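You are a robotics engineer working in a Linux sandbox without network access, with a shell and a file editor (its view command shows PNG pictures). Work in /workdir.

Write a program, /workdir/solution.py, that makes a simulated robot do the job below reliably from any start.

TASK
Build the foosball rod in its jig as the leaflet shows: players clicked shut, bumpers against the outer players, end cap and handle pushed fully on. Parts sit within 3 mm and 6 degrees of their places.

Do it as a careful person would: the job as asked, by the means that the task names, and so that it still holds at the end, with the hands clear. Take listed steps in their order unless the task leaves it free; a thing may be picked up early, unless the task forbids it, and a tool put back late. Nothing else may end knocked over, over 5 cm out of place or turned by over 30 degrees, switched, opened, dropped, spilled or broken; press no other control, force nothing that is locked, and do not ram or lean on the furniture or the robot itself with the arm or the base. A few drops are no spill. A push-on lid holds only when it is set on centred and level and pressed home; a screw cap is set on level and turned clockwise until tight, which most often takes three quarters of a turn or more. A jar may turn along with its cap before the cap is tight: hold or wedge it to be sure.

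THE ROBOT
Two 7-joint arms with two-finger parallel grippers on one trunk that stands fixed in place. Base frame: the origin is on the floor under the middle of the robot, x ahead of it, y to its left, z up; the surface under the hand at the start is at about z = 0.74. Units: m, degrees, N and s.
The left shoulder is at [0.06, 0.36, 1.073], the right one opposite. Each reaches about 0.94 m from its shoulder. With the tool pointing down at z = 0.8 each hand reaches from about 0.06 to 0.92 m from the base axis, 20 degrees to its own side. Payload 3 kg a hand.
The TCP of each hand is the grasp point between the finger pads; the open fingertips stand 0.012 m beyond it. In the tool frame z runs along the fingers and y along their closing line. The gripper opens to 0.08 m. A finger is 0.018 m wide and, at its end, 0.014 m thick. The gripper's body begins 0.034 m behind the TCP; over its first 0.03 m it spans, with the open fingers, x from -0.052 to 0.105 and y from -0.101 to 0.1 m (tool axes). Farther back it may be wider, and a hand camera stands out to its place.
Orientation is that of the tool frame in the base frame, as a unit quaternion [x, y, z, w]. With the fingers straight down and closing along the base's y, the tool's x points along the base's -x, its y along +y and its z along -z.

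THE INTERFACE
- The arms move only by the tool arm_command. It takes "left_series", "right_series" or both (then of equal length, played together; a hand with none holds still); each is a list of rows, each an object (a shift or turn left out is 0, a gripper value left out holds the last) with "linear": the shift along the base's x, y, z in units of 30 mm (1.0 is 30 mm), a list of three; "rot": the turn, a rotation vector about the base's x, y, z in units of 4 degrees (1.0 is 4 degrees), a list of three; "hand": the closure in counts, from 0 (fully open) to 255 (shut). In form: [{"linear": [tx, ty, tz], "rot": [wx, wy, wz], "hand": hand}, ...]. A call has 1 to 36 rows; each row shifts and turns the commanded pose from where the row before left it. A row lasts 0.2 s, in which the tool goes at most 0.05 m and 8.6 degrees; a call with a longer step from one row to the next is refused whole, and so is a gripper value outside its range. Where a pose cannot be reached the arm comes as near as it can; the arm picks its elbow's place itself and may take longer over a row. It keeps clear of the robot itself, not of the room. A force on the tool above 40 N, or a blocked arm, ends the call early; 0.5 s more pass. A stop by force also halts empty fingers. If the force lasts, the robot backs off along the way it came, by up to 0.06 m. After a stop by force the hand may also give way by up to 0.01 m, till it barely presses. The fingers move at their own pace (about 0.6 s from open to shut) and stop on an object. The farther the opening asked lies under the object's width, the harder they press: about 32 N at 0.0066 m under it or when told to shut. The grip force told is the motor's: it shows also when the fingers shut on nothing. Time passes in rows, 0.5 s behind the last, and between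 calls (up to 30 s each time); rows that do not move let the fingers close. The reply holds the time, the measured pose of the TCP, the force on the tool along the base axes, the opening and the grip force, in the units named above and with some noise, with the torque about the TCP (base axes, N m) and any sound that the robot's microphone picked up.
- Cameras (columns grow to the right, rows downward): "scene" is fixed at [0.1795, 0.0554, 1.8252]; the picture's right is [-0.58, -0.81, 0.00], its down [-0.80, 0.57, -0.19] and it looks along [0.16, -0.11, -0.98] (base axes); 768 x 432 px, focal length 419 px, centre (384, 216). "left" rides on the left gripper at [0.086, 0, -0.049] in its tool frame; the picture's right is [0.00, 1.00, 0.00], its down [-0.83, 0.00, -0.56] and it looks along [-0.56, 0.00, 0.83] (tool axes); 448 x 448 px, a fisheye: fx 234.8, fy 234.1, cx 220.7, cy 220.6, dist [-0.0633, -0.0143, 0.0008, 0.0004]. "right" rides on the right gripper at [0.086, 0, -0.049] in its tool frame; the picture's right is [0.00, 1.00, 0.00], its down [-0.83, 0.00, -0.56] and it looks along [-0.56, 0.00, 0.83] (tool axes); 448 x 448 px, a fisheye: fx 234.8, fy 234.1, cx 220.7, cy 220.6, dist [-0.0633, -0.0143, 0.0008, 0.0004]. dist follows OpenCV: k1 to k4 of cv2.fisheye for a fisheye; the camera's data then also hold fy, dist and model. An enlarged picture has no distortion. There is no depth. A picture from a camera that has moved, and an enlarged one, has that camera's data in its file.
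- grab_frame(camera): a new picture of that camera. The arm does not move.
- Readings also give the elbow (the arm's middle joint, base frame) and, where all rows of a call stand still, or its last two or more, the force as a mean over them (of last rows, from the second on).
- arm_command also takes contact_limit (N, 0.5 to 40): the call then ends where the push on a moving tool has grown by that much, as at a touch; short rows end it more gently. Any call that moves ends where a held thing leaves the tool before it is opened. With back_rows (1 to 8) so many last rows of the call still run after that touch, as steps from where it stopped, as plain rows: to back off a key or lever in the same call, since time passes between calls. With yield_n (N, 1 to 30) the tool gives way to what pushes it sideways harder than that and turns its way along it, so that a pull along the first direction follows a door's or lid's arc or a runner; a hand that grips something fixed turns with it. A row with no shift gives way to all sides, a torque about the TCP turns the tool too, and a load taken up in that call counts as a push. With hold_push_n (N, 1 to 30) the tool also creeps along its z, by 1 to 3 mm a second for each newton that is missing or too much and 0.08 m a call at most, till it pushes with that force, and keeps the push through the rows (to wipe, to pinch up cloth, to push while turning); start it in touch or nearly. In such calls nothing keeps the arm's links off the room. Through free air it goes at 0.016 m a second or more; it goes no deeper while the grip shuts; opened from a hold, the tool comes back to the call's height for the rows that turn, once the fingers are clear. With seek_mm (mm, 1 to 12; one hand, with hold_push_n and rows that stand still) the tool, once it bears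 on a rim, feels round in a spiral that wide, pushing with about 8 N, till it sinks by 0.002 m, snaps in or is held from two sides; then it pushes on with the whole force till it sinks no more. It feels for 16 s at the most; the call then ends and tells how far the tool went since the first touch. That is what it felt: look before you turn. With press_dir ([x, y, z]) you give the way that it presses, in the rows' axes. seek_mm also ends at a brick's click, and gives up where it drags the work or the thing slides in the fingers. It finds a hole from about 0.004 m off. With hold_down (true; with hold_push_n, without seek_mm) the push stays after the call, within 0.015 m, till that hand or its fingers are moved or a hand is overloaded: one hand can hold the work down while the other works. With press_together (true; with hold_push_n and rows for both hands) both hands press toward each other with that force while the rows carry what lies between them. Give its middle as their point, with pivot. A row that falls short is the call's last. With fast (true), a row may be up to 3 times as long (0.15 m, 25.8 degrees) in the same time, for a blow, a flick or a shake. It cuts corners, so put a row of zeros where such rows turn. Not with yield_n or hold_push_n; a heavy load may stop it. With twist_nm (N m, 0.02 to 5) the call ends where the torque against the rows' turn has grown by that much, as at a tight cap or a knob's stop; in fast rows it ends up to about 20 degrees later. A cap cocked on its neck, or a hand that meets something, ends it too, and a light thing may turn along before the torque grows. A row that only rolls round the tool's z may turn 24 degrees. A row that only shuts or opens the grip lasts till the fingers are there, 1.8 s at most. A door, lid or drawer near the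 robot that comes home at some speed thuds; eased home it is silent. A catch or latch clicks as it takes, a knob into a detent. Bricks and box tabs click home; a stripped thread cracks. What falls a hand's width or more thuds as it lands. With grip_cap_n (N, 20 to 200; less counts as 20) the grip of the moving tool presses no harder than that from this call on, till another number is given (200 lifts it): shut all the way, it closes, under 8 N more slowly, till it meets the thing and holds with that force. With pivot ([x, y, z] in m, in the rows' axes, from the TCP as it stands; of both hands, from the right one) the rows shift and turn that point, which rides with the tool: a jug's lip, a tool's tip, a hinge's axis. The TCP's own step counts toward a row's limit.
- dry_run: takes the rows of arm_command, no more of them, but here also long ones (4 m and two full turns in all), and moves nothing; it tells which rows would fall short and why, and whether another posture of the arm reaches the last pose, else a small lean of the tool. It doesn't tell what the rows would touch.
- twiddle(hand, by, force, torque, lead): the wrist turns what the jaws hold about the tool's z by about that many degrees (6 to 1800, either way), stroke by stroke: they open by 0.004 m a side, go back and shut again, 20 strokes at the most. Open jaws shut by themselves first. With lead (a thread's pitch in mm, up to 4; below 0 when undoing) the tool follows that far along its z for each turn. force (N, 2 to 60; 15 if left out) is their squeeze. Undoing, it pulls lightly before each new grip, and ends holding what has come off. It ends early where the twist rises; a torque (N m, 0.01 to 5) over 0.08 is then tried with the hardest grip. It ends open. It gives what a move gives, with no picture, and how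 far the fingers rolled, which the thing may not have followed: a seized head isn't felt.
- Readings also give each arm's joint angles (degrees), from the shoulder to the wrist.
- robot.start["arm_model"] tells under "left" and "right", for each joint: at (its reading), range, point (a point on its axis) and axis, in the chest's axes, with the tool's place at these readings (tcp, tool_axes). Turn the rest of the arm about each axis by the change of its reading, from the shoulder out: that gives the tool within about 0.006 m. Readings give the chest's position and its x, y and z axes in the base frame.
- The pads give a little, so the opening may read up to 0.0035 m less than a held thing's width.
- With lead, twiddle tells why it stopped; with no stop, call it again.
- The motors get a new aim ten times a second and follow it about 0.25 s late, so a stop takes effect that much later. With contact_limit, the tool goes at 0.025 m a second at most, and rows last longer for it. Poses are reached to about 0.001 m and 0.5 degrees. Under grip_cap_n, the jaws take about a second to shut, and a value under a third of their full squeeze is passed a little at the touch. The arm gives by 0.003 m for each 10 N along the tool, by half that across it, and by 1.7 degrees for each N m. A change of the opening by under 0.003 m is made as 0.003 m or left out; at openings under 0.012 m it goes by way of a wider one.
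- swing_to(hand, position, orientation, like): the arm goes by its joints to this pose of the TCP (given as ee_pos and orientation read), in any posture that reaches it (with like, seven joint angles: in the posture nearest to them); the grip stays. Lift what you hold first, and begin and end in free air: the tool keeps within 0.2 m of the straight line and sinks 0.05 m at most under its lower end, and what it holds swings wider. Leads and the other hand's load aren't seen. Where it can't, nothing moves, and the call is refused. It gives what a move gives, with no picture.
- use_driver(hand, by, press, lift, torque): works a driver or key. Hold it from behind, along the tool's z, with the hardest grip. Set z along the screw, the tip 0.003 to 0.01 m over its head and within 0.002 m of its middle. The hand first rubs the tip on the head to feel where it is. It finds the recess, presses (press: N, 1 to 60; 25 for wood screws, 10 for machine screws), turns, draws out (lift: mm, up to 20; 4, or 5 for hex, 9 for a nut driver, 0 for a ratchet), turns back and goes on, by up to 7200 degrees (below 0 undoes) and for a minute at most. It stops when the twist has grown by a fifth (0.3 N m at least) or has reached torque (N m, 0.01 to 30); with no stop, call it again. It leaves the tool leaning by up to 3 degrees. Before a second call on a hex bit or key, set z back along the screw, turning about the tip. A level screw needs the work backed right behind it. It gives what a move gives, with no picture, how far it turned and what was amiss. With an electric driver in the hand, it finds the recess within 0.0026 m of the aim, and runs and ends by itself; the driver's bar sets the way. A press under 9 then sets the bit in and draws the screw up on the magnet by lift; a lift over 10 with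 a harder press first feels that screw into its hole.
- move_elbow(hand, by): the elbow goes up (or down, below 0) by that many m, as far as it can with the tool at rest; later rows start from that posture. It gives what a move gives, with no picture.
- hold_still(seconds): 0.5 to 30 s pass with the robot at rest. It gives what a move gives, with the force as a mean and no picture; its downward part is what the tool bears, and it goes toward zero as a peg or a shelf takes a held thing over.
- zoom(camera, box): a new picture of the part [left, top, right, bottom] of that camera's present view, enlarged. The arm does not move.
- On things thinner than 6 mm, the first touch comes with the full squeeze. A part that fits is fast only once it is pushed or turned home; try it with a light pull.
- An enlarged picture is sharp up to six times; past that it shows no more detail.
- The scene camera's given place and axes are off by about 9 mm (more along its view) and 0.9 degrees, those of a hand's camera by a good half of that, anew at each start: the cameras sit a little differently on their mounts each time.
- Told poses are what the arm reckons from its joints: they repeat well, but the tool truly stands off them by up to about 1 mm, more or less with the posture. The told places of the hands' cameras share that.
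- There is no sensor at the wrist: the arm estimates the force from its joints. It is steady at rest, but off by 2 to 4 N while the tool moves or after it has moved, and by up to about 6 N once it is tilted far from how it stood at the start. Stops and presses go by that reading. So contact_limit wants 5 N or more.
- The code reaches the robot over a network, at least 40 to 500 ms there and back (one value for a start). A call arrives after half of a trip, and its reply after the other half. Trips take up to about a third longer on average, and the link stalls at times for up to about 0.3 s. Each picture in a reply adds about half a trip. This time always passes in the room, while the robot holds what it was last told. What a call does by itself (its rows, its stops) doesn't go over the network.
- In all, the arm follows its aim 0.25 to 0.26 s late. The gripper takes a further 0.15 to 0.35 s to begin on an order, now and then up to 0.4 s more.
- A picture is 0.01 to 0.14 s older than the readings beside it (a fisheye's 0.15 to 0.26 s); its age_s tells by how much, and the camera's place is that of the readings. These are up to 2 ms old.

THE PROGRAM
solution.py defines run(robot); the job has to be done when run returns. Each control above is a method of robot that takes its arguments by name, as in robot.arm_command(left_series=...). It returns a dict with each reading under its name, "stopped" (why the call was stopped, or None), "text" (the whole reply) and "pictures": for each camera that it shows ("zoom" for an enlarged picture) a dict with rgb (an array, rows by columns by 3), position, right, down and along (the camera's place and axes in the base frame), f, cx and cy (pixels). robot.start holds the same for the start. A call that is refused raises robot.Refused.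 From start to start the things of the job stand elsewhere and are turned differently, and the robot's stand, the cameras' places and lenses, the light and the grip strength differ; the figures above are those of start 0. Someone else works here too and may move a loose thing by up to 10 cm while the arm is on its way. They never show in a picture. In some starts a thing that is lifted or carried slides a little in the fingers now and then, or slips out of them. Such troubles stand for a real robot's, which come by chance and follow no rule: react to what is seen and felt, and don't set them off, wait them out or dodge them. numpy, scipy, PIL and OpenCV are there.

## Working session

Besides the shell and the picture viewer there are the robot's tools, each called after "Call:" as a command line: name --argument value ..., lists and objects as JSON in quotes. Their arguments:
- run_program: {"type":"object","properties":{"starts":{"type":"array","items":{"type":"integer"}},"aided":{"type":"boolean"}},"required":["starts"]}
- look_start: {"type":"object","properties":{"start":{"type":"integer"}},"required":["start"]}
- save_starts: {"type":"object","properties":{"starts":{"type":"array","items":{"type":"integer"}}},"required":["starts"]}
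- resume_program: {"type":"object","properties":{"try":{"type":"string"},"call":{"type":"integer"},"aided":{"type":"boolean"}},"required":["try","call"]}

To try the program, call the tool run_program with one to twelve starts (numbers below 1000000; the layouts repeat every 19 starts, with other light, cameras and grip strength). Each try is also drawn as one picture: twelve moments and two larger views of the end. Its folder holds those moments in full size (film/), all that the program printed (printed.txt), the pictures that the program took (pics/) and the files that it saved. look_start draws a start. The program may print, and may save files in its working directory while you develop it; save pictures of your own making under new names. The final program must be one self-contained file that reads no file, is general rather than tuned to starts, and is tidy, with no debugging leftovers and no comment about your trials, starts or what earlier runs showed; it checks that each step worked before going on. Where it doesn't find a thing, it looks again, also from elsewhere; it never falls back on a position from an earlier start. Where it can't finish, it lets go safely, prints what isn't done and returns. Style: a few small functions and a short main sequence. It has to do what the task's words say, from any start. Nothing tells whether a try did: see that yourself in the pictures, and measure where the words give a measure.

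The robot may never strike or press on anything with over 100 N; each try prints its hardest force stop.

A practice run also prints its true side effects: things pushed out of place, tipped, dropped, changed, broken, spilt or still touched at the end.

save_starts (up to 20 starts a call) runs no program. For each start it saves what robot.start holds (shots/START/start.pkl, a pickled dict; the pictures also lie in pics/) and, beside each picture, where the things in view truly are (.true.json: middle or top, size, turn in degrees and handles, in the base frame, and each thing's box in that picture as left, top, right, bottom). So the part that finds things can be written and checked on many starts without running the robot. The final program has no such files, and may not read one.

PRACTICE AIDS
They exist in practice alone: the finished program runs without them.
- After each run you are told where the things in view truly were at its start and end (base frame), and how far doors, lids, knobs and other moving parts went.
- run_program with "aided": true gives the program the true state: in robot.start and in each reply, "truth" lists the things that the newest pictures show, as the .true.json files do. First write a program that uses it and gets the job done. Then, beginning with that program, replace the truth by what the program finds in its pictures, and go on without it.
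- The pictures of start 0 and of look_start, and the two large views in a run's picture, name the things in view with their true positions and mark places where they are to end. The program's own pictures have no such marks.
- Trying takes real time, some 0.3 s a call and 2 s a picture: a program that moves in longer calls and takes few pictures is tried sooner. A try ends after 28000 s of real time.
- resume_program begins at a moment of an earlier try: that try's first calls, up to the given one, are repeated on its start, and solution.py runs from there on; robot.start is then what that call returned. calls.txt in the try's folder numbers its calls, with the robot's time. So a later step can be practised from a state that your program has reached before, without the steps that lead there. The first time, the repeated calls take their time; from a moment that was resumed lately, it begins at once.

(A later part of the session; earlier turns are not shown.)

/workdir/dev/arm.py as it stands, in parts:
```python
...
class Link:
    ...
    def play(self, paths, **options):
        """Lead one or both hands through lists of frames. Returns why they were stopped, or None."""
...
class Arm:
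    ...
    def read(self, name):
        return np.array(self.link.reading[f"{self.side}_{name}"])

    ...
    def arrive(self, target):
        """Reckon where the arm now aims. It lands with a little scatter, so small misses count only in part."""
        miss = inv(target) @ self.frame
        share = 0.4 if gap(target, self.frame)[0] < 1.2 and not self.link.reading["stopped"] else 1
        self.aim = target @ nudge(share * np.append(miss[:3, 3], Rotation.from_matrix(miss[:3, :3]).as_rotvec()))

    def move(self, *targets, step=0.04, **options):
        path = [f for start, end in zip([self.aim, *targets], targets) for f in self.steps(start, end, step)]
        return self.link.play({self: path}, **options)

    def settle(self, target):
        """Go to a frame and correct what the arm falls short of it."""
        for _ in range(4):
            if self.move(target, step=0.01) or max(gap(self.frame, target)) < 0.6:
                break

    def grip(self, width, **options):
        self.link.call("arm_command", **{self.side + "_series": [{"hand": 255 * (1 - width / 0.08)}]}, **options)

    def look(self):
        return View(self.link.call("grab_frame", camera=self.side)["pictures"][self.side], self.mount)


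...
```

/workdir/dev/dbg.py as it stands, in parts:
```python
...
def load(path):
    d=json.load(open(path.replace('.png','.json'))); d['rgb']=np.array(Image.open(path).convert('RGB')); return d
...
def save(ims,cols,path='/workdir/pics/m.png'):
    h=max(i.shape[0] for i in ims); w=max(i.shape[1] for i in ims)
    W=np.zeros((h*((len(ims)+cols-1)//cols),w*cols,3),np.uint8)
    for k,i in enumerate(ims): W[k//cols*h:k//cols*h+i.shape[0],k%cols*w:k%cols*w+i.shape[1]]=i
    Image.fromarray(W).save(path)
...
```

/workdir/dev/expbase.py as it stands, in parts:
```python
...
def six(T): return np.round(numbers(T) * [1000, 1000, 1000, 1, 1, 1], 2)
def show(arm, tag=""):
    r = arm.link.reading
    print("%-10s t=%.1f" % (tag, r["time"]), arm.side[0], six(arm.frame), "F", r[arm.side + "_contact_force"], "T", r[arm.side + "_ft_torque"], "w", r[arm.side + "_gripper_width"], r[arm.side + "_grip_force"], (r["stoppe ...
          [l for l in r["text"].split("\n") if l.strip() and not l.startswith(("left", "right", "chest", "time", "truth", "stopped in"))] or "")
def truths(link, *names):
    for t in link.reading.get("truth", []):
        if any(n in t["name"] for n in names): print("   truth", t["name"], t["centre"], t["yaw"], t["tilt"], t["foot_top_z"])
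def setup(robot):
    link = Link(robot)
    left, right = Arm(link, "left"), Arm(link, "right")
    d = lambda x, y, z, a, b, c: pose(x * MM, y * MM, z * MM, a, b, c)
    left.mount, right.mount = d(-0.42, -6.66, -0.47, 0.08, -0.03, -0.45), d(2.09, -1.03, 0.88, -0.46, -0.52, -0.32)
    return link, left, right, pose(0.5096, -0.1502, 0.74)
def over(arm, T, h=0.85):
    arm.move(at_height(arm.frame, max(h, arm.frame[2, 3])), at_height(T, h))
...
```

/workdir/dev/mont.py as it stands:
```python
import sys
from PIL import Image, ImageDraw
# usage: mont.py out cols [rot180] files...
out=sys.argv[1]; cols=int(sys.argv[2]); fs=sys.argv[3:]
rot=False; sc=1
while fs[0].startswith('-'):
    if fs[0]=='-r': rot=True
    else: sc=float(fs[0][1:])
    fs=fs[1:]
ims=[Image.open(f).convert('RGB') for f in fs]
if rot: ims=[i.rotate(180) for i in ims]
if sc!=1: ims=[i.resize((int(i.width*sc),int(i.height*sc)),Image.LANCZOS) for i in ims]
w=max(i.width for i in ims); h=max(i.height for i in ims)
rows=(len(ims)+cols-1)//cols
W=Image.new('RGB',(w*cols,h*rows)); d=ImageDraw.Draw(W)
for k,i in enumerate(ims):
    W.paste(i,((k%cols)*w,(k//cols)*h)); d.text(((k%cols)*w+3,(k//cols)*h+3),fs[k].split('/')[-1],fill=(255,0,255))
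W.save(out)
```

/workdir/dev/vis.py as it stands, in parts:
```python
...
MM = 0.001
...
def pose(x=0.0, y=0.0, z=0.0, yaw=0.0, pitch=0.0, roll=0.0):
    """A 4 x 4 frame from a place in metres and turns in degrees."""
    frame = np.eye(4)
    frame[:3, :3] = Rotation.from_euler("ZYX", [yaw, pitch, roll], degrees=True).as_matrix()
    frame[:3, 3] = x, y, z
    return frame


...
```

Call:
run_program --starts '[0]'

```text
start 0: the program ran to its end; ended at 32 s after 32 calls; force stops 0; side effects: sr tip is still touched; sr grip is still touched; picture: runs/018_start0/film.png
truly, at the start (base frame, m): player back middle [0.372, 0.227, 0.748], turned -76.0 degrees; player back middle [0.554, 0.283, 0.748], turned 89.0 degrees; player back middle [0.402, 0.117, 0.748], turned 98.0 degrees; steel rod middle [0.625, -0.127, 0.768], turned 3.0 degrees; rubber bumper middle [0.523, 0.117, 0.757], turned 95.0 degrees; rubber bumper middle [0.526, -0.379, 0.757], turned 9.0 degrees; end cap middle [0.516, 0.203, 0.756], turned -85.0 degrees; striped player front middle [0.438, -0.432, 0.745], turned -66.0 degrees; striped player front middle [0.384, -0.354, 0.745], turned -79.0 degrees; striped player front middle [0.447, -0.56, 0.745], turned -161.0 degrees; rod handle middle [0.543, -0.48, 0.76], turned 100.0 degrees; short parts rest middle [0.52, 0.161, 0.744], turned -85.0 degrees; rod rest middle [0.625, -0.127, 0.754], turned -87.0 degrees; long parts rest middle [0.538, -0.448, 0.744], turned -81.0 degrees; lid middle [0.97, 0.39, 0.893], turned -80.0 degrees; leaflet middle [0.803, -0.09, 0.873], turned -97.0 degrees
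truly, at the end (base frame, m): player back middle [0.372, 0.227, 0.748], turned -76.0 degrees; player back middle [0.554, 0.283, 0.748], turned 89.0 degrees; player back middle [0.402, 0.117, 0.748], turned 98.0 degrees; steel rod middle [0.625, -0.127, 0.768], turned 3.0 degrees; rubber bumper middle [0.6, 0.123, 0.752], turned 3.0 degrees; rubber bumper middle [0.524, -0.379, 0.757], turned 9.0 degrees; end cap middle [0.516, 0.201, 0.83], turned -15.0 degrees; striped player front middle [0.438, -0.432, 0.745], turned -66.0 degrees; striped player front middle [0.384, -0.354, 0.745], turned -79.0 degrees; striped player front middle [0.447, -0.56, 0.745], turned -161.0 degrees; rod handle middle [0.543, -0.48, 0.826], turned -175.0 degrees; long parts rest middle [0.537, -0.448, 0.744], turned -80.0 degrees; short parts rest middle [0.522, 0.162, 0.744], turned -86.0 degrees; rod rest middle [0.625, -0.127, 0.754], turned -87.0 degrees; leaflet middle [0.803, -0.09, 0.873], turned -97.0 degrees
           t=4.3 r [ 659.4  -215.3   861.5    -6.83  -28.78   -0.14] F [2.2, -1.1, -3.2] T [-0.05, 0.02, -0.03] w 0.08 0.0  
at         t=17.4 l [516.4  203.1  759.8   94.94   0.     0.  ] F [0.0, -2.3, 0.5] T [0.28, -0.15, 0.06] w 0.037 0.1  
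gripped    t=18.8 l [516.3  203.2  760.1   94.94   0.     0.  ] F [-1.2, -1.6, 1.9] T [0.33, -0.06, 0.1] w 0.02 31.9  
up         t=20.8 l [515.6  202.7  829.8   94.94   0.     0.  ] F [0.6, -0.4, -0.3] T [0.03, -0.02, -0.08] w 0.02 32.1  
at         t=28.2 r [ 536.7  -446.    764.3   -79.7     0.01   -0.16] F [1.6, 0.9, -1.6] T [-0.06, -0.02, -0.06] w 0.046 0.1  
gripped    t=29.9 r [ 536.6  -445.9   764.2   -80.18    0.01   -0.16] F [1.4, 1.4, -0.4] T [-0.13, 0.0, -0.07] w 0.029 31.8  
up         t=31.8 r [ 537.   -445.7   829.5   -80.34   -0.09    0.07] F [-0.4, -0.7, -1.1] T [0.11, -0.17, -0.11] w 0.029 31.9
```

```bash
cd /workdir && ls runs/018_start0/pics/*.png; python3 dev/mont.py pics/m.png 4 -r runs/018_start0/pics/0*zoom.png runs/018_start0/pics/0*left.png
```

```text
runs/018_start0/pics/000_left.png
runs/018_start0/pics/000_right.png
runs/018_start0/pics/000_scene.png
runs/018_start0/pics/003_right.png
runs/018_start0/pics/004_zoom.png
runs/018_start0/pics/005_zoom.png
runs/018_start0/pics/006_zoom.png
runs/018_start0/pics/007_zoom.png
runs/018_start0/pics/009_zoom.png
runs/018_start0/pics/023_left.png
runs/018_start0/pics/024_zoom.png
runs/018_start0/pics/025_zoom.png
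runs/018_start0/pics/036_right.png
runs/018_start0/pics/037_zoom.png
```

View /workdir/pics/m.png

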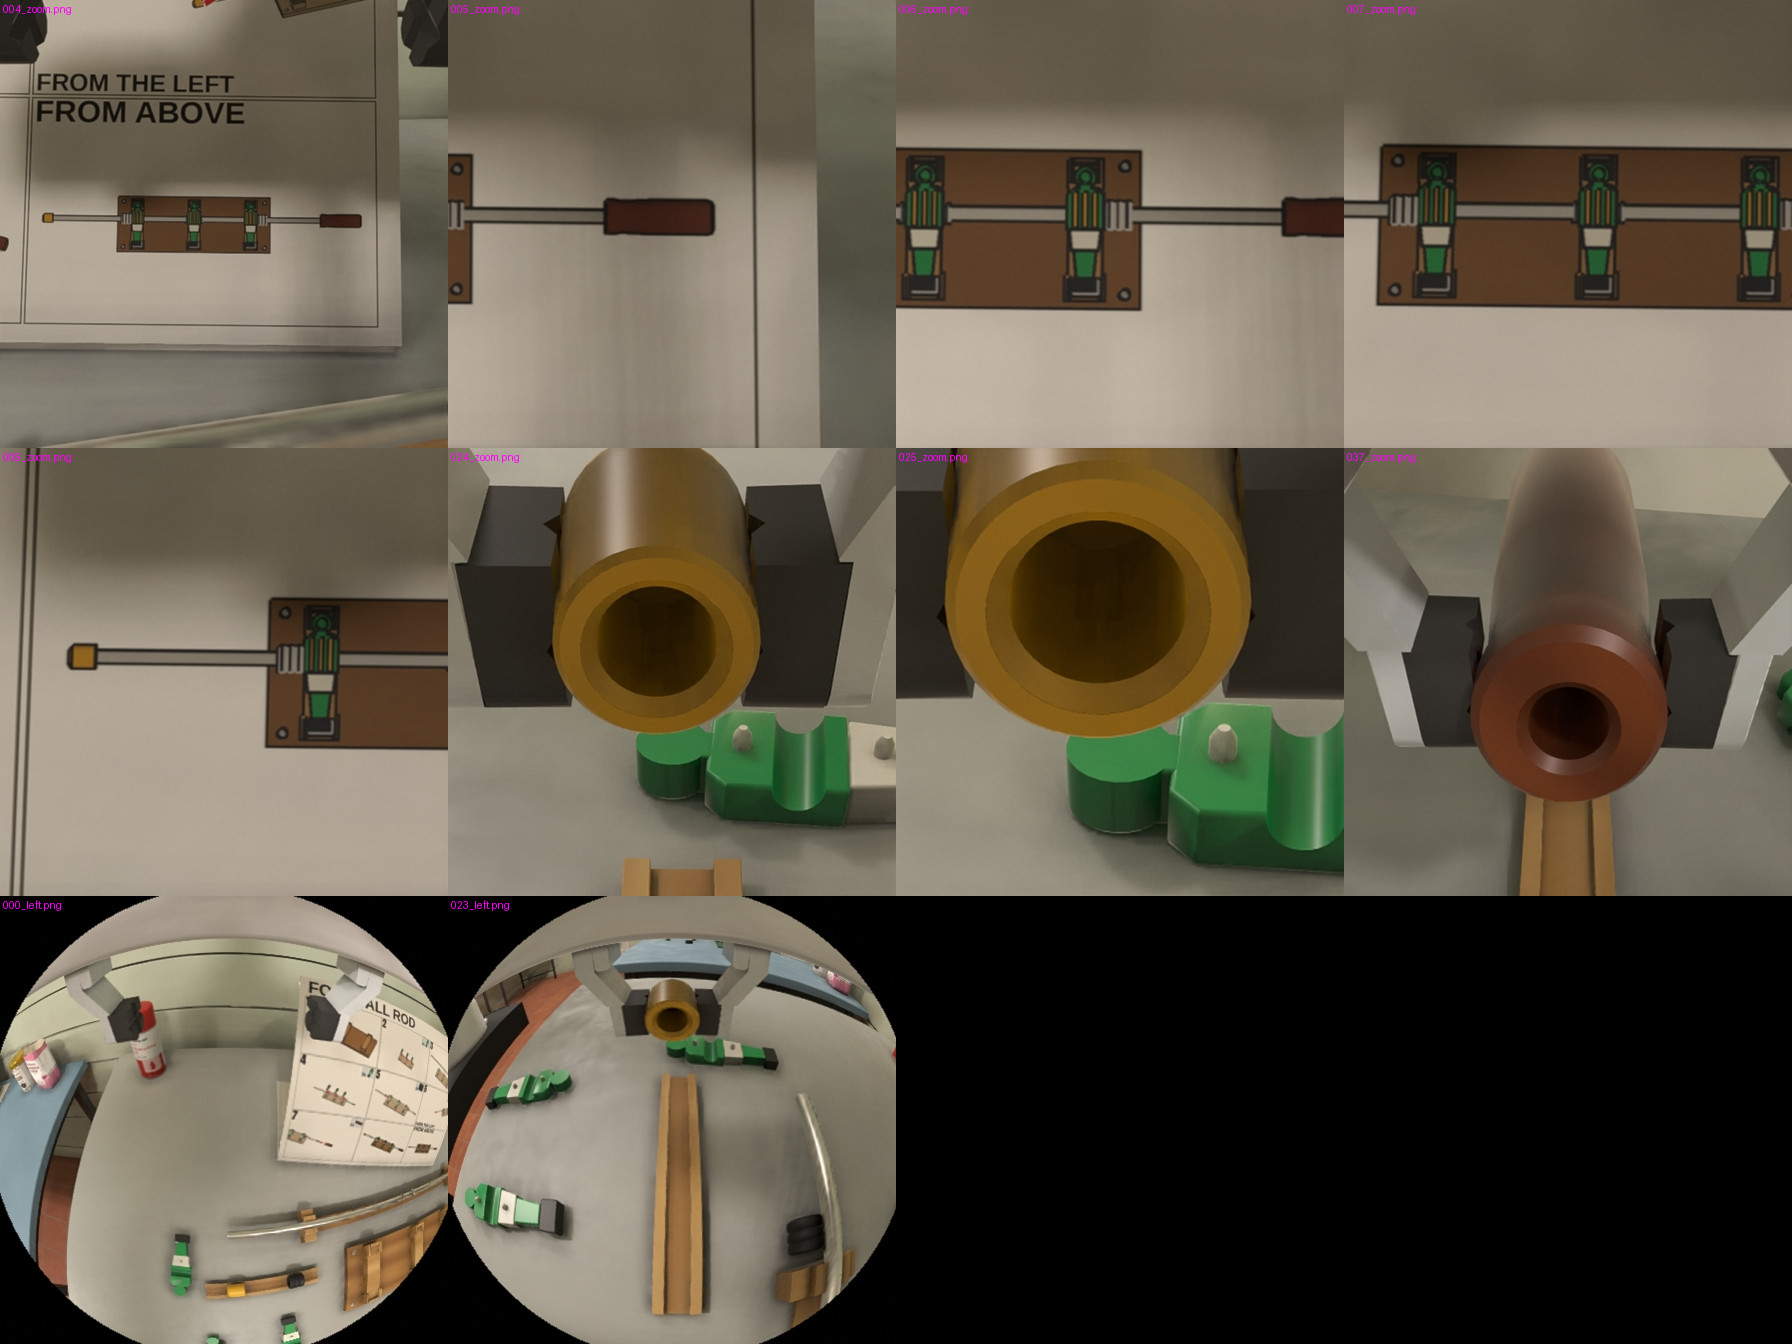

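```bash
cd /workdir && cat > /tmp/m.py <<'EOF'
import sys; sys.path.insert(0,'dev')
import numpy as np, cv2, json
from dbg import *
import vis as S
from PIL import Image
P='runs/018_start0/pics/'
def ray(d,u,v): return np.array(d['right'])*(u-d['cx'])/d['f']+np.array(d['down'])*(v-d['cy'])/d['f']+np.array(d['along'])
# rectify zooms on the leaflet plane
c=np.array([0.803,-0.09,0.873]); R=S.pose(yaw=-7,pitch=27)[:3,:3]; n=R[:,0]; ey=-R[:,1]; ez=R[:,2]
out=[]
for f in ['004','005','006','007','009']:
    d=load(P+f+'_zoom.png')
    a=np.arange(0.06,0.21,0.0001); b=np.arange(-0.085,-0.125,-0.0001)
    X=c+a[None,:,None]*ey+b[:,None,None]*ez-np.array(d['position'])
    z=X@d['along']; u=X@d['right']/z*d['f']+d['cx']-.5; v=X@d['down']/z*d['f']+d['cy']-.5
    out.append(cv2.remap(d['rgb'],u.astype('f4'),v.astype('f4'),cv2.INTER_CUBIC))
A=np.array(out[1:]).astype(float); m=(A.sum(3,keepdims=True)>0)
M=(A.sum(0)/np.maximum(m.sum(0),1)).astype('u1')
d=load(P+'025_zoom.png'); im=np.clip(d['rgb'][::-1,::-1]*3.0,0,255).astype('u1')
W=np.zeros((400+896,1500,3),'u1'); W[:400]=M[:400,:1500]; W[400:,:896]=cv2.resize(im,None,fx=2,fy=2)
Image.fromarray(W).save('pics/m.png'); np.save('/tmp/M.npy',M); print({k:v for k,v in d.items() if k!='rgb'})
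EOF
python3 /tmp/m.py
```

```text
{'position': [0.5227, 0.1168, 0.8784], 'right': [-0.9963, -0.0857, -0.0011], 'down': [-0.0715, 0.8237, 0.5626], 'along': [-0.0473, 0.5606, -0.8268], 'f': 1203.4, 'cx': 227.8, 'cy': -285.8, 'age_s': 0.156}
```

View /workdir/pics/m.png

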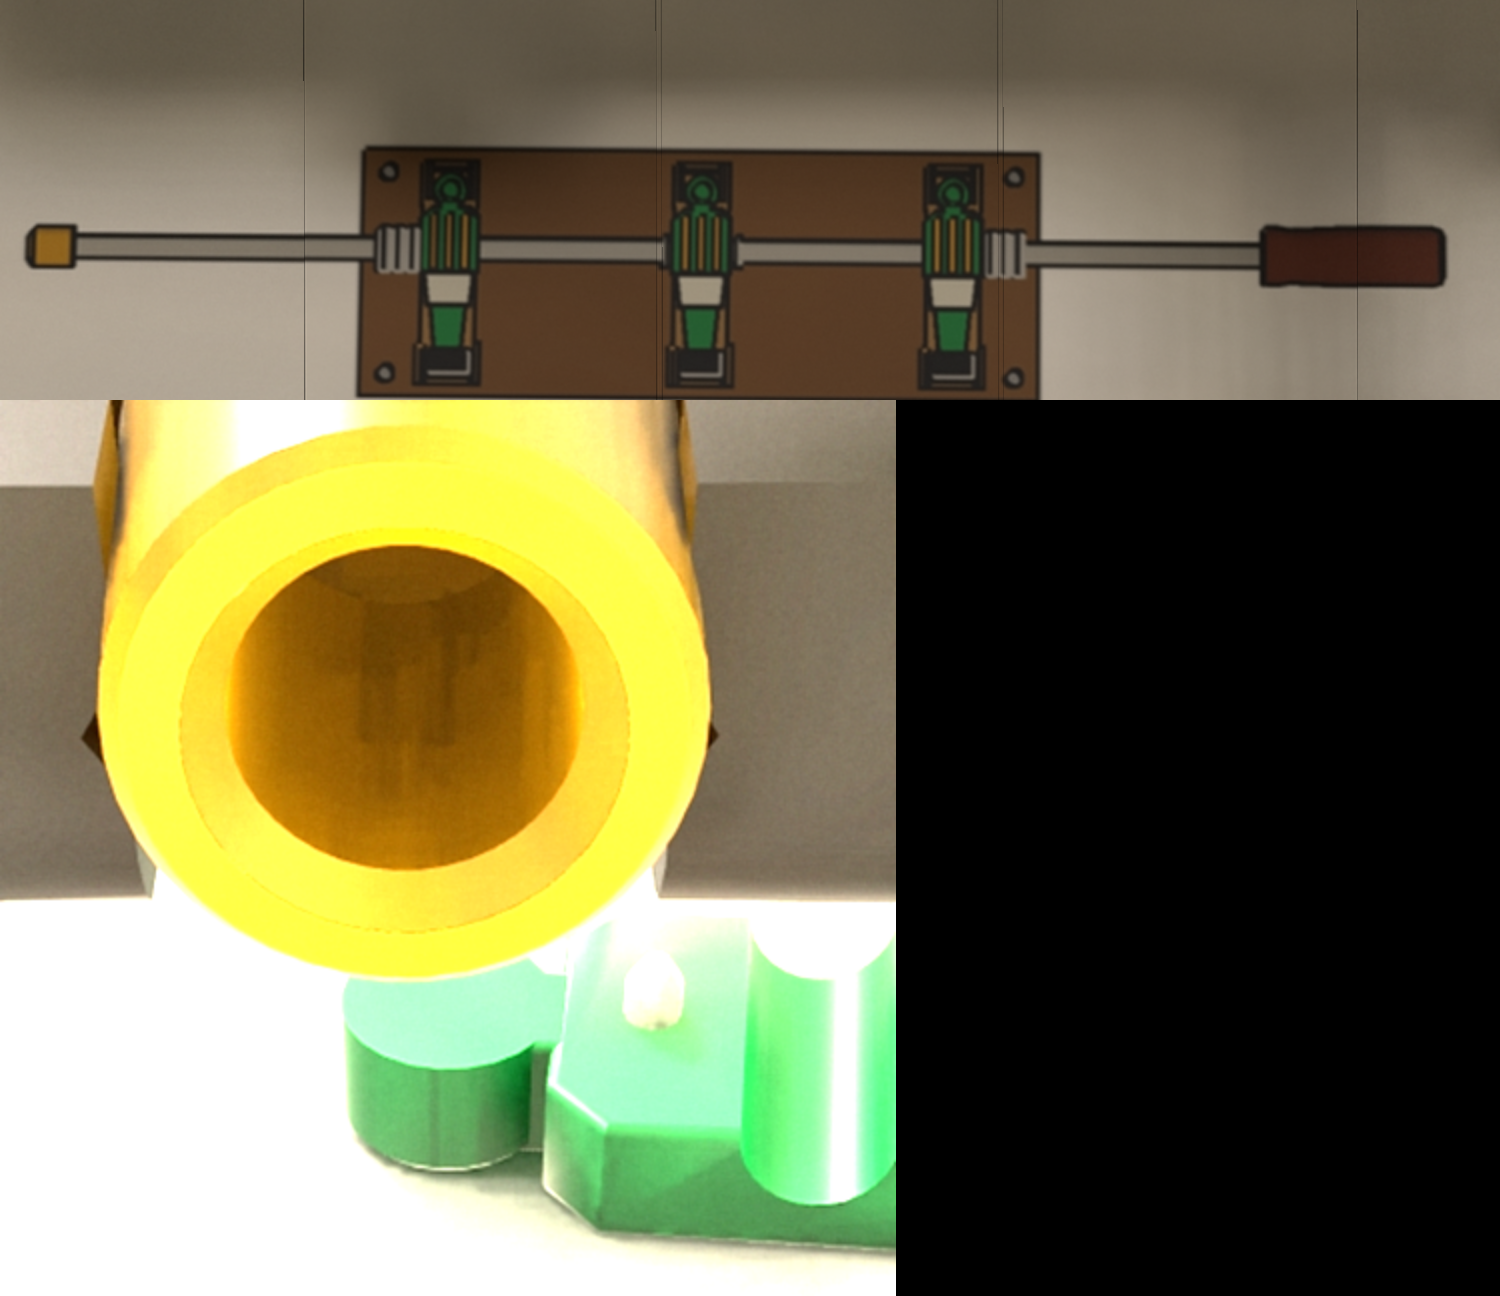

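```bash
cd /workdir && cat > dev/exp11.py <<'EOF'


def run(robot):
    link, left, right, jig = setup(robot)
    old = link.call
    def call(c, **a):
        r = old(c, **a)
        if "heard" in r["text"]: print("HEARD", c, [l for l in r["text"].split("\n") if "heard" in l])
        return r
    link.call = call
    T = lambda y, z=0.7845: pose(0.51, y, z, -90)
    U = lambda y, z=0.7845: pose(0.51, y, z, 90)
    right.grip(0.046); over(right, U(-0.487)); right.move(U(-0.487, 0.80)); right.settle(U(-0.487)); right.grip(0); show(right, "on handle")
    right.move(U(-0.497), step=0.002, contact_limit=10); show(right, "pull"); right.look(); truths(link, "handle", "steel")
    right.move(U(-0.487), step=0.002); 
    left.grip(0.04); left.move(T(0.187, 0.86)); left.move(T(0.187, 0.80)); left.settle(T(0.187)); left.grip(0); show(left, "on cap")
    for k in range(1, 9):
        link.play({left: [T(0.187 - k * MM)], right: [U(-0.487 + k * 0.8 * MM)]}); show(left, str(k)); print("    ", six(right.frame)[:3], right.read("contact_force"))
        if left.read("contact_force")[1] > 20: break
    left.look(); truths(link, "cap", "steel")
    r = link.call("arm_command", left_series=[{}] * 15, hold_push_n=24, press_dir=[0, -1, 0], seek_mm=2); left.aim = left.frame; show(left, "seek")
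    left.look(); truths(link, "cap", "steel")
    left.move(T(0.186), step=0.002)
    left.move(T(0.197), step=0.002, contact_limit=10); show(left, "pull"); left.look(); truths(link, "cap", "steel")
EOF
cat dev/vis.py dev/arm.py dev/expbase.py dev/exp11.py > solution.py
```

```text
(no output)
```

Call:
resume_program --try "015_start0" --call 397 --aided true

```text
start 0: the program ran to its end; ended at 528 s after 24 calls; force stops 0; side effects: sr tip is still touched; sr grip is still touched; picture: runs/019_start0/film.png
truly, at the start (base frame, m): player back middle [0.372, 0.227, 0.748], turned -76.0 degrees; player back middle [0.554, 0.283, 0.748], turned 89.0 degrees; player back middle [0.402, 0.117, 0.748], turned 98.0 degrees; steel rod middle [0.625, -0.127, 0.768], turned 3.0 degrees; rubber bumper middle [0.523, 0.117, 0.757], turned 95.0 degrees; rubber bumper middle [0.526, -0.379, 0.757], turned 9.0 degrees; end cap middle [0.516, 0.203, 0.756], turned -85.0 degrees; striped player front middle [0.438, -0.432, 0.745], turned -66.0 degrees; striped player front middle [0.384, -0.354, 0.745], turned -79.0 degrees; striped player front middle [0.447, -0.56, 0.745], turned -161.0 degrees; rod handle middle [0.543, -0.48, 0.76], turned 100.0 degrees; short parts rest middle [0.52, 0.161, 0.744], turned -85.0 degrees; rod rest middle [0.625, -0.127, 0.754], turned -87.0 degrees; long parts rest middle [0.538, -0.448, 0.744], turned -81.0 degrees; lid middle [0.97, 0.39, 0.893], turned -80.0 degrees; leaflet middle [0.803, -0.09, 0.873], turned -97.0 degrees
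truly, at the end (base frame, m): player back middle [0.498, -0.149, 0.778], turned -90.0 degrees; player back middle [0.498, -0.02, 0.778], turned -90.0 degrees; player back middle [0.498, -0.28, 0.778], turned -90.0 degrees; steel rod middle [0.51, -0.148, 0.781], turned 0.0 degrees; rubber bumper middle [0.509, 0.009, 0.78], turned -180.0 degrees; rubber bumper middle [0.51, -0.307, 0.78], turned 0.0 degrees; end cap middle [0.51, 0.191, 0.781], turned 178.0 degrees; striped player front middle [0.498, -0.149, 0.787], turned -90.0 degrees; striped player front middle [0.498, -0.02, 0.787], turned -90.0 degrees; striped player front middle [0.498, -0.281, 0.787], turned -90.0 degrees; rod handle middle [0.51, -0.486, 0.781], turned 0.0 degrees; short parts rest middle [0.519, 0.161, 0.744], turned -86.0 degrees; long parts rest middle [0.538, -0.447, 0.744], turned -81.0 degrees; rod rest middle [0.625, -0.127, 0.754], turned -87.0 degrees; leaflet middle [0.803, -0.09, 0.873], turned -97.0 degrees
on handle  t=495.3 r [ 509.9  -487.    784.3    90.     -0.16    0.32] F [0.4, -1.5, -2.3] T [0.16, -0.01, -0.03] w 0.0285 31.9  
pull       t=497.0 r [ 510.1  -490.2   784.2    90.08   -0.16    0.32] F [0.9, 1.7, -1.2] T [0.11, 0.04, -0.08] w 0.0285 31.6 stopped in row 5 (right hand): the force on the tool changed by as muc 
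   truth steel rod [0.51, -0.152, 0.781] 0.0 90 [0.771, 0.791]
   truth rod handle [0.51, -0.489, 0.78] 0.0 90 [0.762, 0.799]
on cap     t=504.8 l [510.1  187.3  784.9  -90.     0.08   0.08] F [0.4, -1.9, 0.9] T [0.15, 0.07, -0.12] w 0.02 31.6  
1          t=505.5 l [510.5  187.   784.4  -89.84   0.16   0.  ] F [-0.2, 1.9, 2.2] T [-0.06, 0.04, 0.06] w 0.02 32.1  
     [ 509.8 -487.4  784.5] [ 0.8 -5.1 -3. ]
2          t=506.3 l [510.2  187.3  784.1  -90.16  -0.08  -0.24] F [0.2, 6.6, 1.5] T [0.06, 0.07, 0.03] w 0.02 31.6  
     [ 509.9 -487.3  784.8] [  0.9 -10.3  -3.1]
3          t=507.1 l [510.1  187.3  784.1  -89.68  -0.16  -0.  ] F [0.9, 13.5, 1.5] T [0.07, 0.03, -0.08] w 0.02 32.4  
     [ 510.5 -487.2  784.6] [  1.1 -14.9  -2. ]
4          t=507.9 l [510.2  186.9  784.   -89.68   0.16  -0.16] F [0.6, 21.8, 1.7] T [0.09, 0.06, 0.01] w 0.02 32.1  
     [ 509.8 -487.4  784.7] [  0.8 -23.8  -2.7]
   truth steel rod [0.51, -0.149, 0.781] 0.0 90 [0.77, 0.791]
   truth end cap [0.51, 0.186, 0.78] -180.0 90 [0.767, 0.792]
seek       t=525.0 l [508.5  187.9  785.   -90.16   0.08   0.73] F [1.3, 7.0, 0.8] T [0.3, -0.09, 0.15] w 0.02 32.1  ['the left tool went since the first touch: [-0.0017, 0.0008, 0.0008]']
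   truth steel rod [0.509, -0.148, 0.781] 0.0 90 [0.771, 0.791]
   truth end cap [0.508, 0.187, 0.781] 180.0 90 [0.768, 0.793]
pull       t=527.8 l [509.8  191.7  784.6  -90.65  -0.08   0.08] F [-0.4, -3.8, -0.3] T [0.39, -0.14, 0.06] w 0.02 31.9  
   truth steel rod [0.51, -0.148, 0.781] 0.0 90 [0.771, 0.791]
   truth end cap [0.51, 0.191, 0.78] 178.0 90 [0.768, 0.793]
```

```bash
cd /workdir && cut -c1-260 runs/019_start0/printed.txt
```

```text
on handle  t=495.3 r [ 509.9  -487.    784.3    90.     -0.16    0.32] F [0.4, -1.5, -2.3] T [0.16, -0.01, -0.03] w 0.0285 31.9  
pull       t=497.0 r [ 510.1  -490.2   784.2    90.08   -0.16    0.32] F [0.9, 1.7, -1.2] T [0.11, 0.04, -0.08] w 0.0285 31.6 stopped in row 5 (right hand): the force on the tool changed by as muc 
   truth steel rod [0.51, -0.152, 0.781] 0.0 90 [0.771, 0.791]
   truth rod handle [0.51, -0.489, 0.78] 0.0 90 [0.762, 0.799]
on cap     t=504.8 l [510.1  187.3  784.9  -90.     0.08   0.08] F [0.4, -1.9, 0.9] T [0.15, 0.07, -0.12] w 0.02 31.6  
1          t=505.5 l [510.5  187.   784.4  -89.84   0.16   0.  ] F [-0.2, 1.9, 2.2] T [-0.06, 0.04, 0.06] w 0.02 32.1  
     [ 509.8 -487.4  784.5] [ 0.8 -5.1 -3. ]
2          t=506.3 l [510.2  187.3  784.1  -90.16  -0.08  -0.24] F [0.2, 6.6, 1.5] T [0.06, 0.07, 0.03] w 0.02 31.6  
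     [ 509.9 -487.3  784.8] [  0.9 -10.3  -3.1]
3          t=507.1 l [510.1  187.3  784.1  -89.68  -0.16  -0.  ] F [0.9, 13.5, 1.5] T [0.07, 0.03, -0.08] w 0.02 32.4  
     [ 510.5 -487.2  784.6] [  1.1 -14.9  -2. ]
4          t=507.9 l [510.2  186.9  784.   -89.68   0.16  -0.16] F [0.6, 21.8, 1.7] T [0.09, 0.06, 0.01] w 0.02 32.1  
     [ 509.8 -487.4  784.7] [  0.8 -23.8  -2.7]
   truth steel rod [0.51, -0.149, 0.781] 0.0 90 [0.77, 0.791]
   truth end cap [0.51, 0.186, 0.78] -180.0 90 [0.767, 0.792]
seek       t=525.0 l [508.5  187.9  785.   -90.16   0.08   0.73] F [1.3, 7.0, 0.8] T [0.3, -0.09, 0.15] w 0.02 32.1  ['the left tool went since the first touch: [-0.0017, 0.0008, 0.0008]']
   truth steel rod [0.509, -0.148, 0.781] 0.0 90 [0.771, 0.791]
   truth end cap [0.508, 0.187, 0.781] 180.0 90 [0.768, 0.793]
pull       t=527.8 l [509.8  191.7  784.6  -90.65  -0.08   0.08] F [-0.4, -3.8, -0.3] T [0.39, -0.14, 0.06] w 0.02 31.9  
   truth steel rod [0.51, -0.148, 0.781] 0.0 90 [0.771, 0.791]
   truth end cap [0.51, 0.191, 0.78] 178.0 90 [0.768, 0.793]
```

```bash
cd /workdir && cat > dev/exp12.py <<'EOF'


def run(robot):
    link, left, right, jig = setup(robot)
    old = link.call
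    def call(c, **a):
        r = old(c, **a)
        if "heard" in r["text"]: print("HEARD", c, [l for l in r["text"].split("\n") if "heard" in l])
        return r
    link.call = call
    T = lambda y, z=0.7845, roll=0: pose(0.51, y, z - 0.0035, -90, 0, roll) @ pose(z=0.0035)
    for start, end in ((0, -24), (24, -24), (-24, 24), (-24, 24), (-24, 24)):
        left.grip(0.036)
        if start == 0: left.move(T(0.187, 0.86)); left.move(T(0.187, 0.80))
        left.move(T(0.187, roll=start)); left.grip(0); left.move(T(0.184, roll=start), step=0.002)
        for roll in np.linspace(start, end, abs(end - start) // 6 + 1):
            left.move(T(0.1808, roll=roll), step=0.002); left.aim = T(0.1808, roll=roll) if False else left.aim
            print(int(roll), left.read("contact_force"), end=" | ")
        print(); left.look(); truths(link, "cap")
        left.move(T(0.185, roll=end))
    left.move(T(0.197, roll=end), step=0.002, contact_limit=10); show(left, "pull"); left.look(); truths(link, "cap", "steel")
EOF
cat dev/vis.py dev/arm.py dev/expbase.py dev/exp12.py | sed 's/share = 0.4 if gap(target, self.frame)\[0\] < 1.2 and not self.link.reading\["stopped"\] else 1/share = 0 if not self.link.reading["stopped"] else 1/' > solution.py; grep -n "share = 0" solution.py
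```

```text
353:        share = 0 if not self.link.reading["stopped"] else 1
```

Call:
resume_program --try "015_start0" --call 397 --aided true

```text
start 0: the program ran to its end; ended at 558 s after 75 calls; force stops 0; side effects: sr tip is still touched; picture: runs/020_start0/film.png
truly, at the start (base frame, m): player back middle [0.372, 0.227, 0.748], turned -76.0 degrees; player back middle [0.554, 0.283, 0.748], turned 89.0 degrees; player back middle [0.402, 0.117, 0.748], turned 98.0 degrees; steel rod middle [0.625, -0.127, 0.768], turned 3.0 degrees; rubber bumper middle [0.523, 0.117, 0.757], turned 95.0 degrees; rubber bumper middle [0.526, -0.379, 0.757], turned 9.0 degrees; end cap middle [0.516, 0.203, 0.756], turned -85.0 degrees; striped player front middle [0.438, -0.432, 0.745], turned -66.0 degrees; striped player front middle [0.384, -0.354, 0.745], turned -79.0 degrees; striped player front middle [0.447, -0.56, 0.745], turned -161.0 degrees; rod handle middle [0.543, -0.48, 0.76], turned 100.0 degrees; short parts rest middle [0.52, 0.161, 0.744], turned -85.0 degrees; rod rest middle [0.625, -0.127, 0.754], turned -87.0 degrees; long parts rest middle [0.538, -0.448, 0.744], turned -81.0 degrees; lid middle [0.97, 0.39, 0.893], turned -80.0 degrees; leaflet middle [0.803, -0.09, 0.873], turned -97.0 degrees
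truly, at the end (base frame, m): player back middle [0.498, -0.151, 0.778], turned -90.0 degrees; player back middle [0.498, -0.021, 0.778], turned -90.0 degrees; player back middle [0.498, -0.28, 0.778], turned -90.0 degrees; steel rod middle [0.51, -0.151, 0.781], turned 0.0 degrees; rubber bumper middle [0.51, 0.006, 0.78], turned -180.0 degrees; rubber bumper middle [0.51, -0.31, 0.78], turned 0.0 degrees; end cap middle [0.51, 0.194, 0.781], turned -180.0 degrees; striped player front middle [0.498, -0.15, 0.787], turned -91.0 degrees; striped player front middle [0.498, -0.021, 0.787], turned -90.0 degrees; striped player front middle [0.498, -0.281, 0.787], turned -89.0 degrees; rod handle middle [0.511, -0.489, 0.781], turned 0.0 degrees; short parts rest middle [0.519, 0.161, 0.744], turned -86.0 degrees; long parts rest middle [0.538, -0.447, 0.744], turned -81.0 degrees; rod rest middle [0.625, -0.127, 0.754], turned -87.0 degrees; leaflet middle [0.803, -0.09, 0.873], turned -97.0 degrees
0 [0.9 5.1 1.6] | -6 [1.  4.7 0.9] | -12 [1.  6.2 0.9] | -18 [ 1.1  4.7 -1.6] | -24 [ 0.8  5.7 -0.4] | 
   truth end cap [0.511, 0.184, 0.781] 0.0 90 [0.769, 0.793]
24 [-0.9  7.3  2.4] | 18 [-0.7  8.7  1.9] | 12 [0.4 7.1 2. ] | 6 [ 0.4 11.2  2.4] | 0 [ 0.5 10.6  1.8] | -6 [ 0.3 11.1  1.6] | -12 [ 0.8 12.4  0.9] | -18 [ 0.2 12.  -0.7] | -24 [-0.1  9.1  0.6] | 
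   truth end cap [0.51, 0.184, 0.781] 0.0 90 [0.766, 0.795]
-24 [0.3 9.2 2.1] | -18 [ 1.4 10.8  1. ] | -12 [ 0.1 10.2 -0.3] | -6 [ 0.3 10.3  1.7] | 0 [ 0.  10.8  0.5] | 6 [-0.5  8.7  1. ] | 12 [0.4 6.8 1.5] | 18 [0.1 8.5 1.6] | 24 [0.2 8.4 2.8] | 
   truth end cap [0.511, 0.184, 0.78] -2.0 90 [0.768, 0.792]
-24 [-0.1 10.9  1. ] | -18 [ 1.  11.4  1.2] | -12 [ 1.5 12.3  2.6] | -6 [ 0.4 12.3  0.6] | 0 [-0.1 12.3  2.1] | 6 [0.8 9.7 2.4] | 12 [ 0.8 10.4  3.7] | 18 [-1.5  9.7  1.5] | 24 [-1.2  8.7  1.9] | 
   truth end cap [0.511, 0.184, 0.78] -180.0 90 [0.765, 0.795]
-24 [-0.7 12.4  1.6] | -18 [ 1.1 11.7  2. ] | -12 [ 0.8 10.5 -0.5] | -6 [ 2.  12.2  2.4] | 0 [ 1.8 13.9  3.1] | 6 [-0.1 10.6  0.3] | 12 [ 2.6 11.7  1.8] | 18 [-0.6  9.9  1. ] | 24 [-0.2  7.8  1.8] | 
   truth end cap [0.51, 0.184, 0.78] -179.0 90 [0.769, 0.791]
pull       t=557.6 l [508.7  196.5  783.5  -90.01   0.33  24.  ] F [-0.1, -4.6, 0.6] T [0.31, -0.21, 0.49] w 0.02 32.0  
   truth steel rod [0.51, -0.151, 0.781] 0.0 90 [0.771, 0.791]
   truth end cap [0.51, 0.194, 0.781] -180.0 90 [0.77, 0.792]
```

```bash
cd /workdir && sed -i 's/T(0.1808, roll=roll), step/T(0.1783, roll=roll), step/; s/((0, -24), (24, -24), (-24, 24), (-24, 24), (-24, 24))/((0, -24), (-12, 24), (-24, 24), (-24, 24))/' solution.py && sed -i 's/        left.move(T(0.185, roll=end))/        left.move(T(0.183, roll=end)); left.grip(0.036); left.move(T(0.187, roll=end))/; s/    left.move(T(0.197, roll=end), step/    left.grip(0); left.move(T(0.197, roll=end), step/' solution.py && tail -16 solution.py
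```

```text
    def call(c, **a):
        r = old(c, **a)
        if "heard" in r["text"]: print("HEARD", c, [l for l in r["text"].split("\n") if "heard" in l])
        return r
    link.call = call
    T = lambda y, z=0.7845, roll=0: pose(0.51, y, z - 0.0035, -90, 0, roll) @ pose(z=0.0035)
    for start, end in ((0, -24), (-12, 24), (-24, 24), (-24, 24)):
        left.grip(0.036)
        if start == 0: left.move(T(0.187, 0.86)); left.move(T(0.187, 0.80))
        left.move(T(0.187, roll=start)); left.grip(0); left.move(T(0.184, roll=start), step=0.002)
        for roll in np.linspace(start, end, abs(end - start) // 6 + 1):
            left.move(T(0.1783, roll=roll), step=0.002); left.aim = T(0.1808, roll=roll) if False else left.aim
            print(int(roll), left.read("contact_force"), end=" | ")
        print(); left.look(); truths(link, "cap")
        left.move(T(0.183, roll=end)); left.grip(0.036); left.move(T(0.187, roll=end))
    left.grip(0); left.move(T(0.197, roll=end), step=0.002, contact_limit=10); show(left, "pull"); left.look(); truths(link, "cap", "steel")
```

Call:
resume_program --try "015_start0" --call 397 --aided true

```text
start 0: the program ran to its end; ended at 551 s after 67 calls; force stops 0; side effects: sr tip is still touched; picture: runs/021_start0/film.png
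truly, at the start (base frame, m): player back middle [0.372, 0.227, 0.748], turned -76.0 degrees; player back middle [0.554, 0.283, 0.748], turned 89.0 degrees; player back middle [0.402, 0.117, 0.748], turned 98.0 degrees; steel rod middle [0.625, -0.127, 0.768], turned 3.0 degrees; rubber bumper middle [0.523, 0.117, 0.757], turned 95.0 degrees; rubber bumper middle [0.526, -0.379, 0.757], turned 9.0 degrees; end cap middle [0.516, 0.203, 0.756], turned -85.0 degrees; striped player front middle [0.438, -0.432, 0.745], turned -66.0 degrees; striped player front middle [0.384, -0.354, 0.745], turned -79.0 degrees; striped player front middle [0.447, -0.56, 0.745], turned -161.0 degrees; rod handle middle [0.543, -0.48, 0.76], turned 100.0 degrees; short parts rest middle [0.52, 0.161, 0.744], turned -85.0 degrees; rod rest middle [0.625, -0.127, 0.754], turned -87.0 degrees; long parts rest middle [0.538, -0.448, 0.744], turned -81.0 degrees; lid middle [0.97, 0.39, 0.893], turned -80.0 degrees; leaflet middle [0.803, -0.09, 0.873], turned -97.0 degrees
truly, at the end (base frame, m): player back middle [0.498, -0.151, 0.778], turned -90.0 degrees; player back middle [0.498, -0.02, 0.778], turned -90.0 degrees; player back middle [0.498, -0.28, 0.778], turned -90.0 degrees; steel rod middle [0.51, -0.151, 0.781], turned 0.0 degrees; rubber bumper middle [0.51, 0.006, 0.78], turned -180.0 degrees; rubber bumper middle [0.51, -0.31, 0.78], turned 0.0 degrees; end cap middle [0.51, 0.194, 0.78], turned -180.0 degrees; striped player front middle [0.498, -0.15, 0.787], turned -91.0 degrees; striped player front middle [0.498, -0.02, 0.787], turned -90.0 degrees; striped player front middle [0.498, -0.28, 0.787], turned -90.0 degrees; rod handle middle [0.51, -0.489, 0.781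], turned 0.0 degrees; short parts rest middle [0.519, 0.161, 0.744], turned -86.0 degrees; long parts rest middle [0.538, -0.447, 0.744], turned -81.0 degrees; rod rest middle [0.625, -0.127, 0.754], turned -87.0 degrees; leaflet middle [0.803, -0.09, 0.873], turned -97.0 degrees
0 [ 1.3 12.1  1.9] | -6 [ 0.9 12.6  1.1] | -12 [ 1.1 11.9  1.4] | -18 [ 0.5 12.6 -0.2] | -24 [ 0.4 12.2  1. ] | 
   truth end cap [0.511, 0.184, 0.781] 1.0 90 [0.768, 0.793]
-12 [-0.5 15.   2.1] | -6 [ 0.4 15.5  1.6] | 0 [ 1.8 14.5  1.3] | 6 [ 0.6 13.8  1.3] | 12 [ 0.3 12.4  2.7] | 18 [ 1.3 13.6  2.6] | 24 [ 0.5 13.6  1.4] | 
   truth end cap [0.51, 0.184, 0.78] -179.0 90 [0.766, 0.793]
-24 [ 0.6 18.3  0.8] | -18 [ 1.4 17.3  0.4] | -12 [ 0.  17.7  0.4] | -6 [ 0.5 19.8  0.9] | 0 [ 1.4 17.3  1.7] | 6 [ 1.9 17.5  3.1] | 12 [ 0.4 14.1  1.8] | 18 [-0.9 15.8  2.5] | 24 [ 0.2 14.1  2.4] | 
   truth end cap [0.51, 0.184, 0.78] -179.0 89 [0.766, 0.794]
-24 [ 0.1 15.6  2.4] | -18 [ 1.1 16.2  2.3] | -12 [ 0.2 16.8 -0.5] | -6 [ 0.1 16.2  0.3] | 0 [ 1.2 16.6 -0.2] | 6 [ 1.  15.4  0.2] | 12 [-0.8 15.6  3.6] | 18 [-1.5 14.8  3. ] | 24 [-0.4 14.5  1.8] | 
   truth end cap [0.51, 0.184, 0.78] -180.0 90 [0.766, 0.794]
pull       t=551.1 l [508.6  196.2  783.5  -90.08   0.02  24.16] F [0.4, -3.9, 2.0] T [0.29, -0.03, 0.18] w 0.02 32.1  
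   truth steel rod [0.51, -0.151, 0.781] 0.0 90 [0.771, 0.791]
   truth end cap [0.51, 0.194, 0.78] -180.0 90 [0.766, 0.794]
```

```bash
cd /workdir && python3 - <<'EOF'
import sys; sys.path.insert(0,'dev')
from dbg import *
ims=[]
for s in (0,11,14):
    d=pickle.load(open(f'runs/008_start{s}/survey.pkl','rb'))
    L,R=d['left'][2],d['right'][2]
    ims+=[p['rgb'][::-1,::-1] for p in (L[7],L[6],R[6],R[7])]
save(ims,4)
EOF
```

```text
(no output)
```

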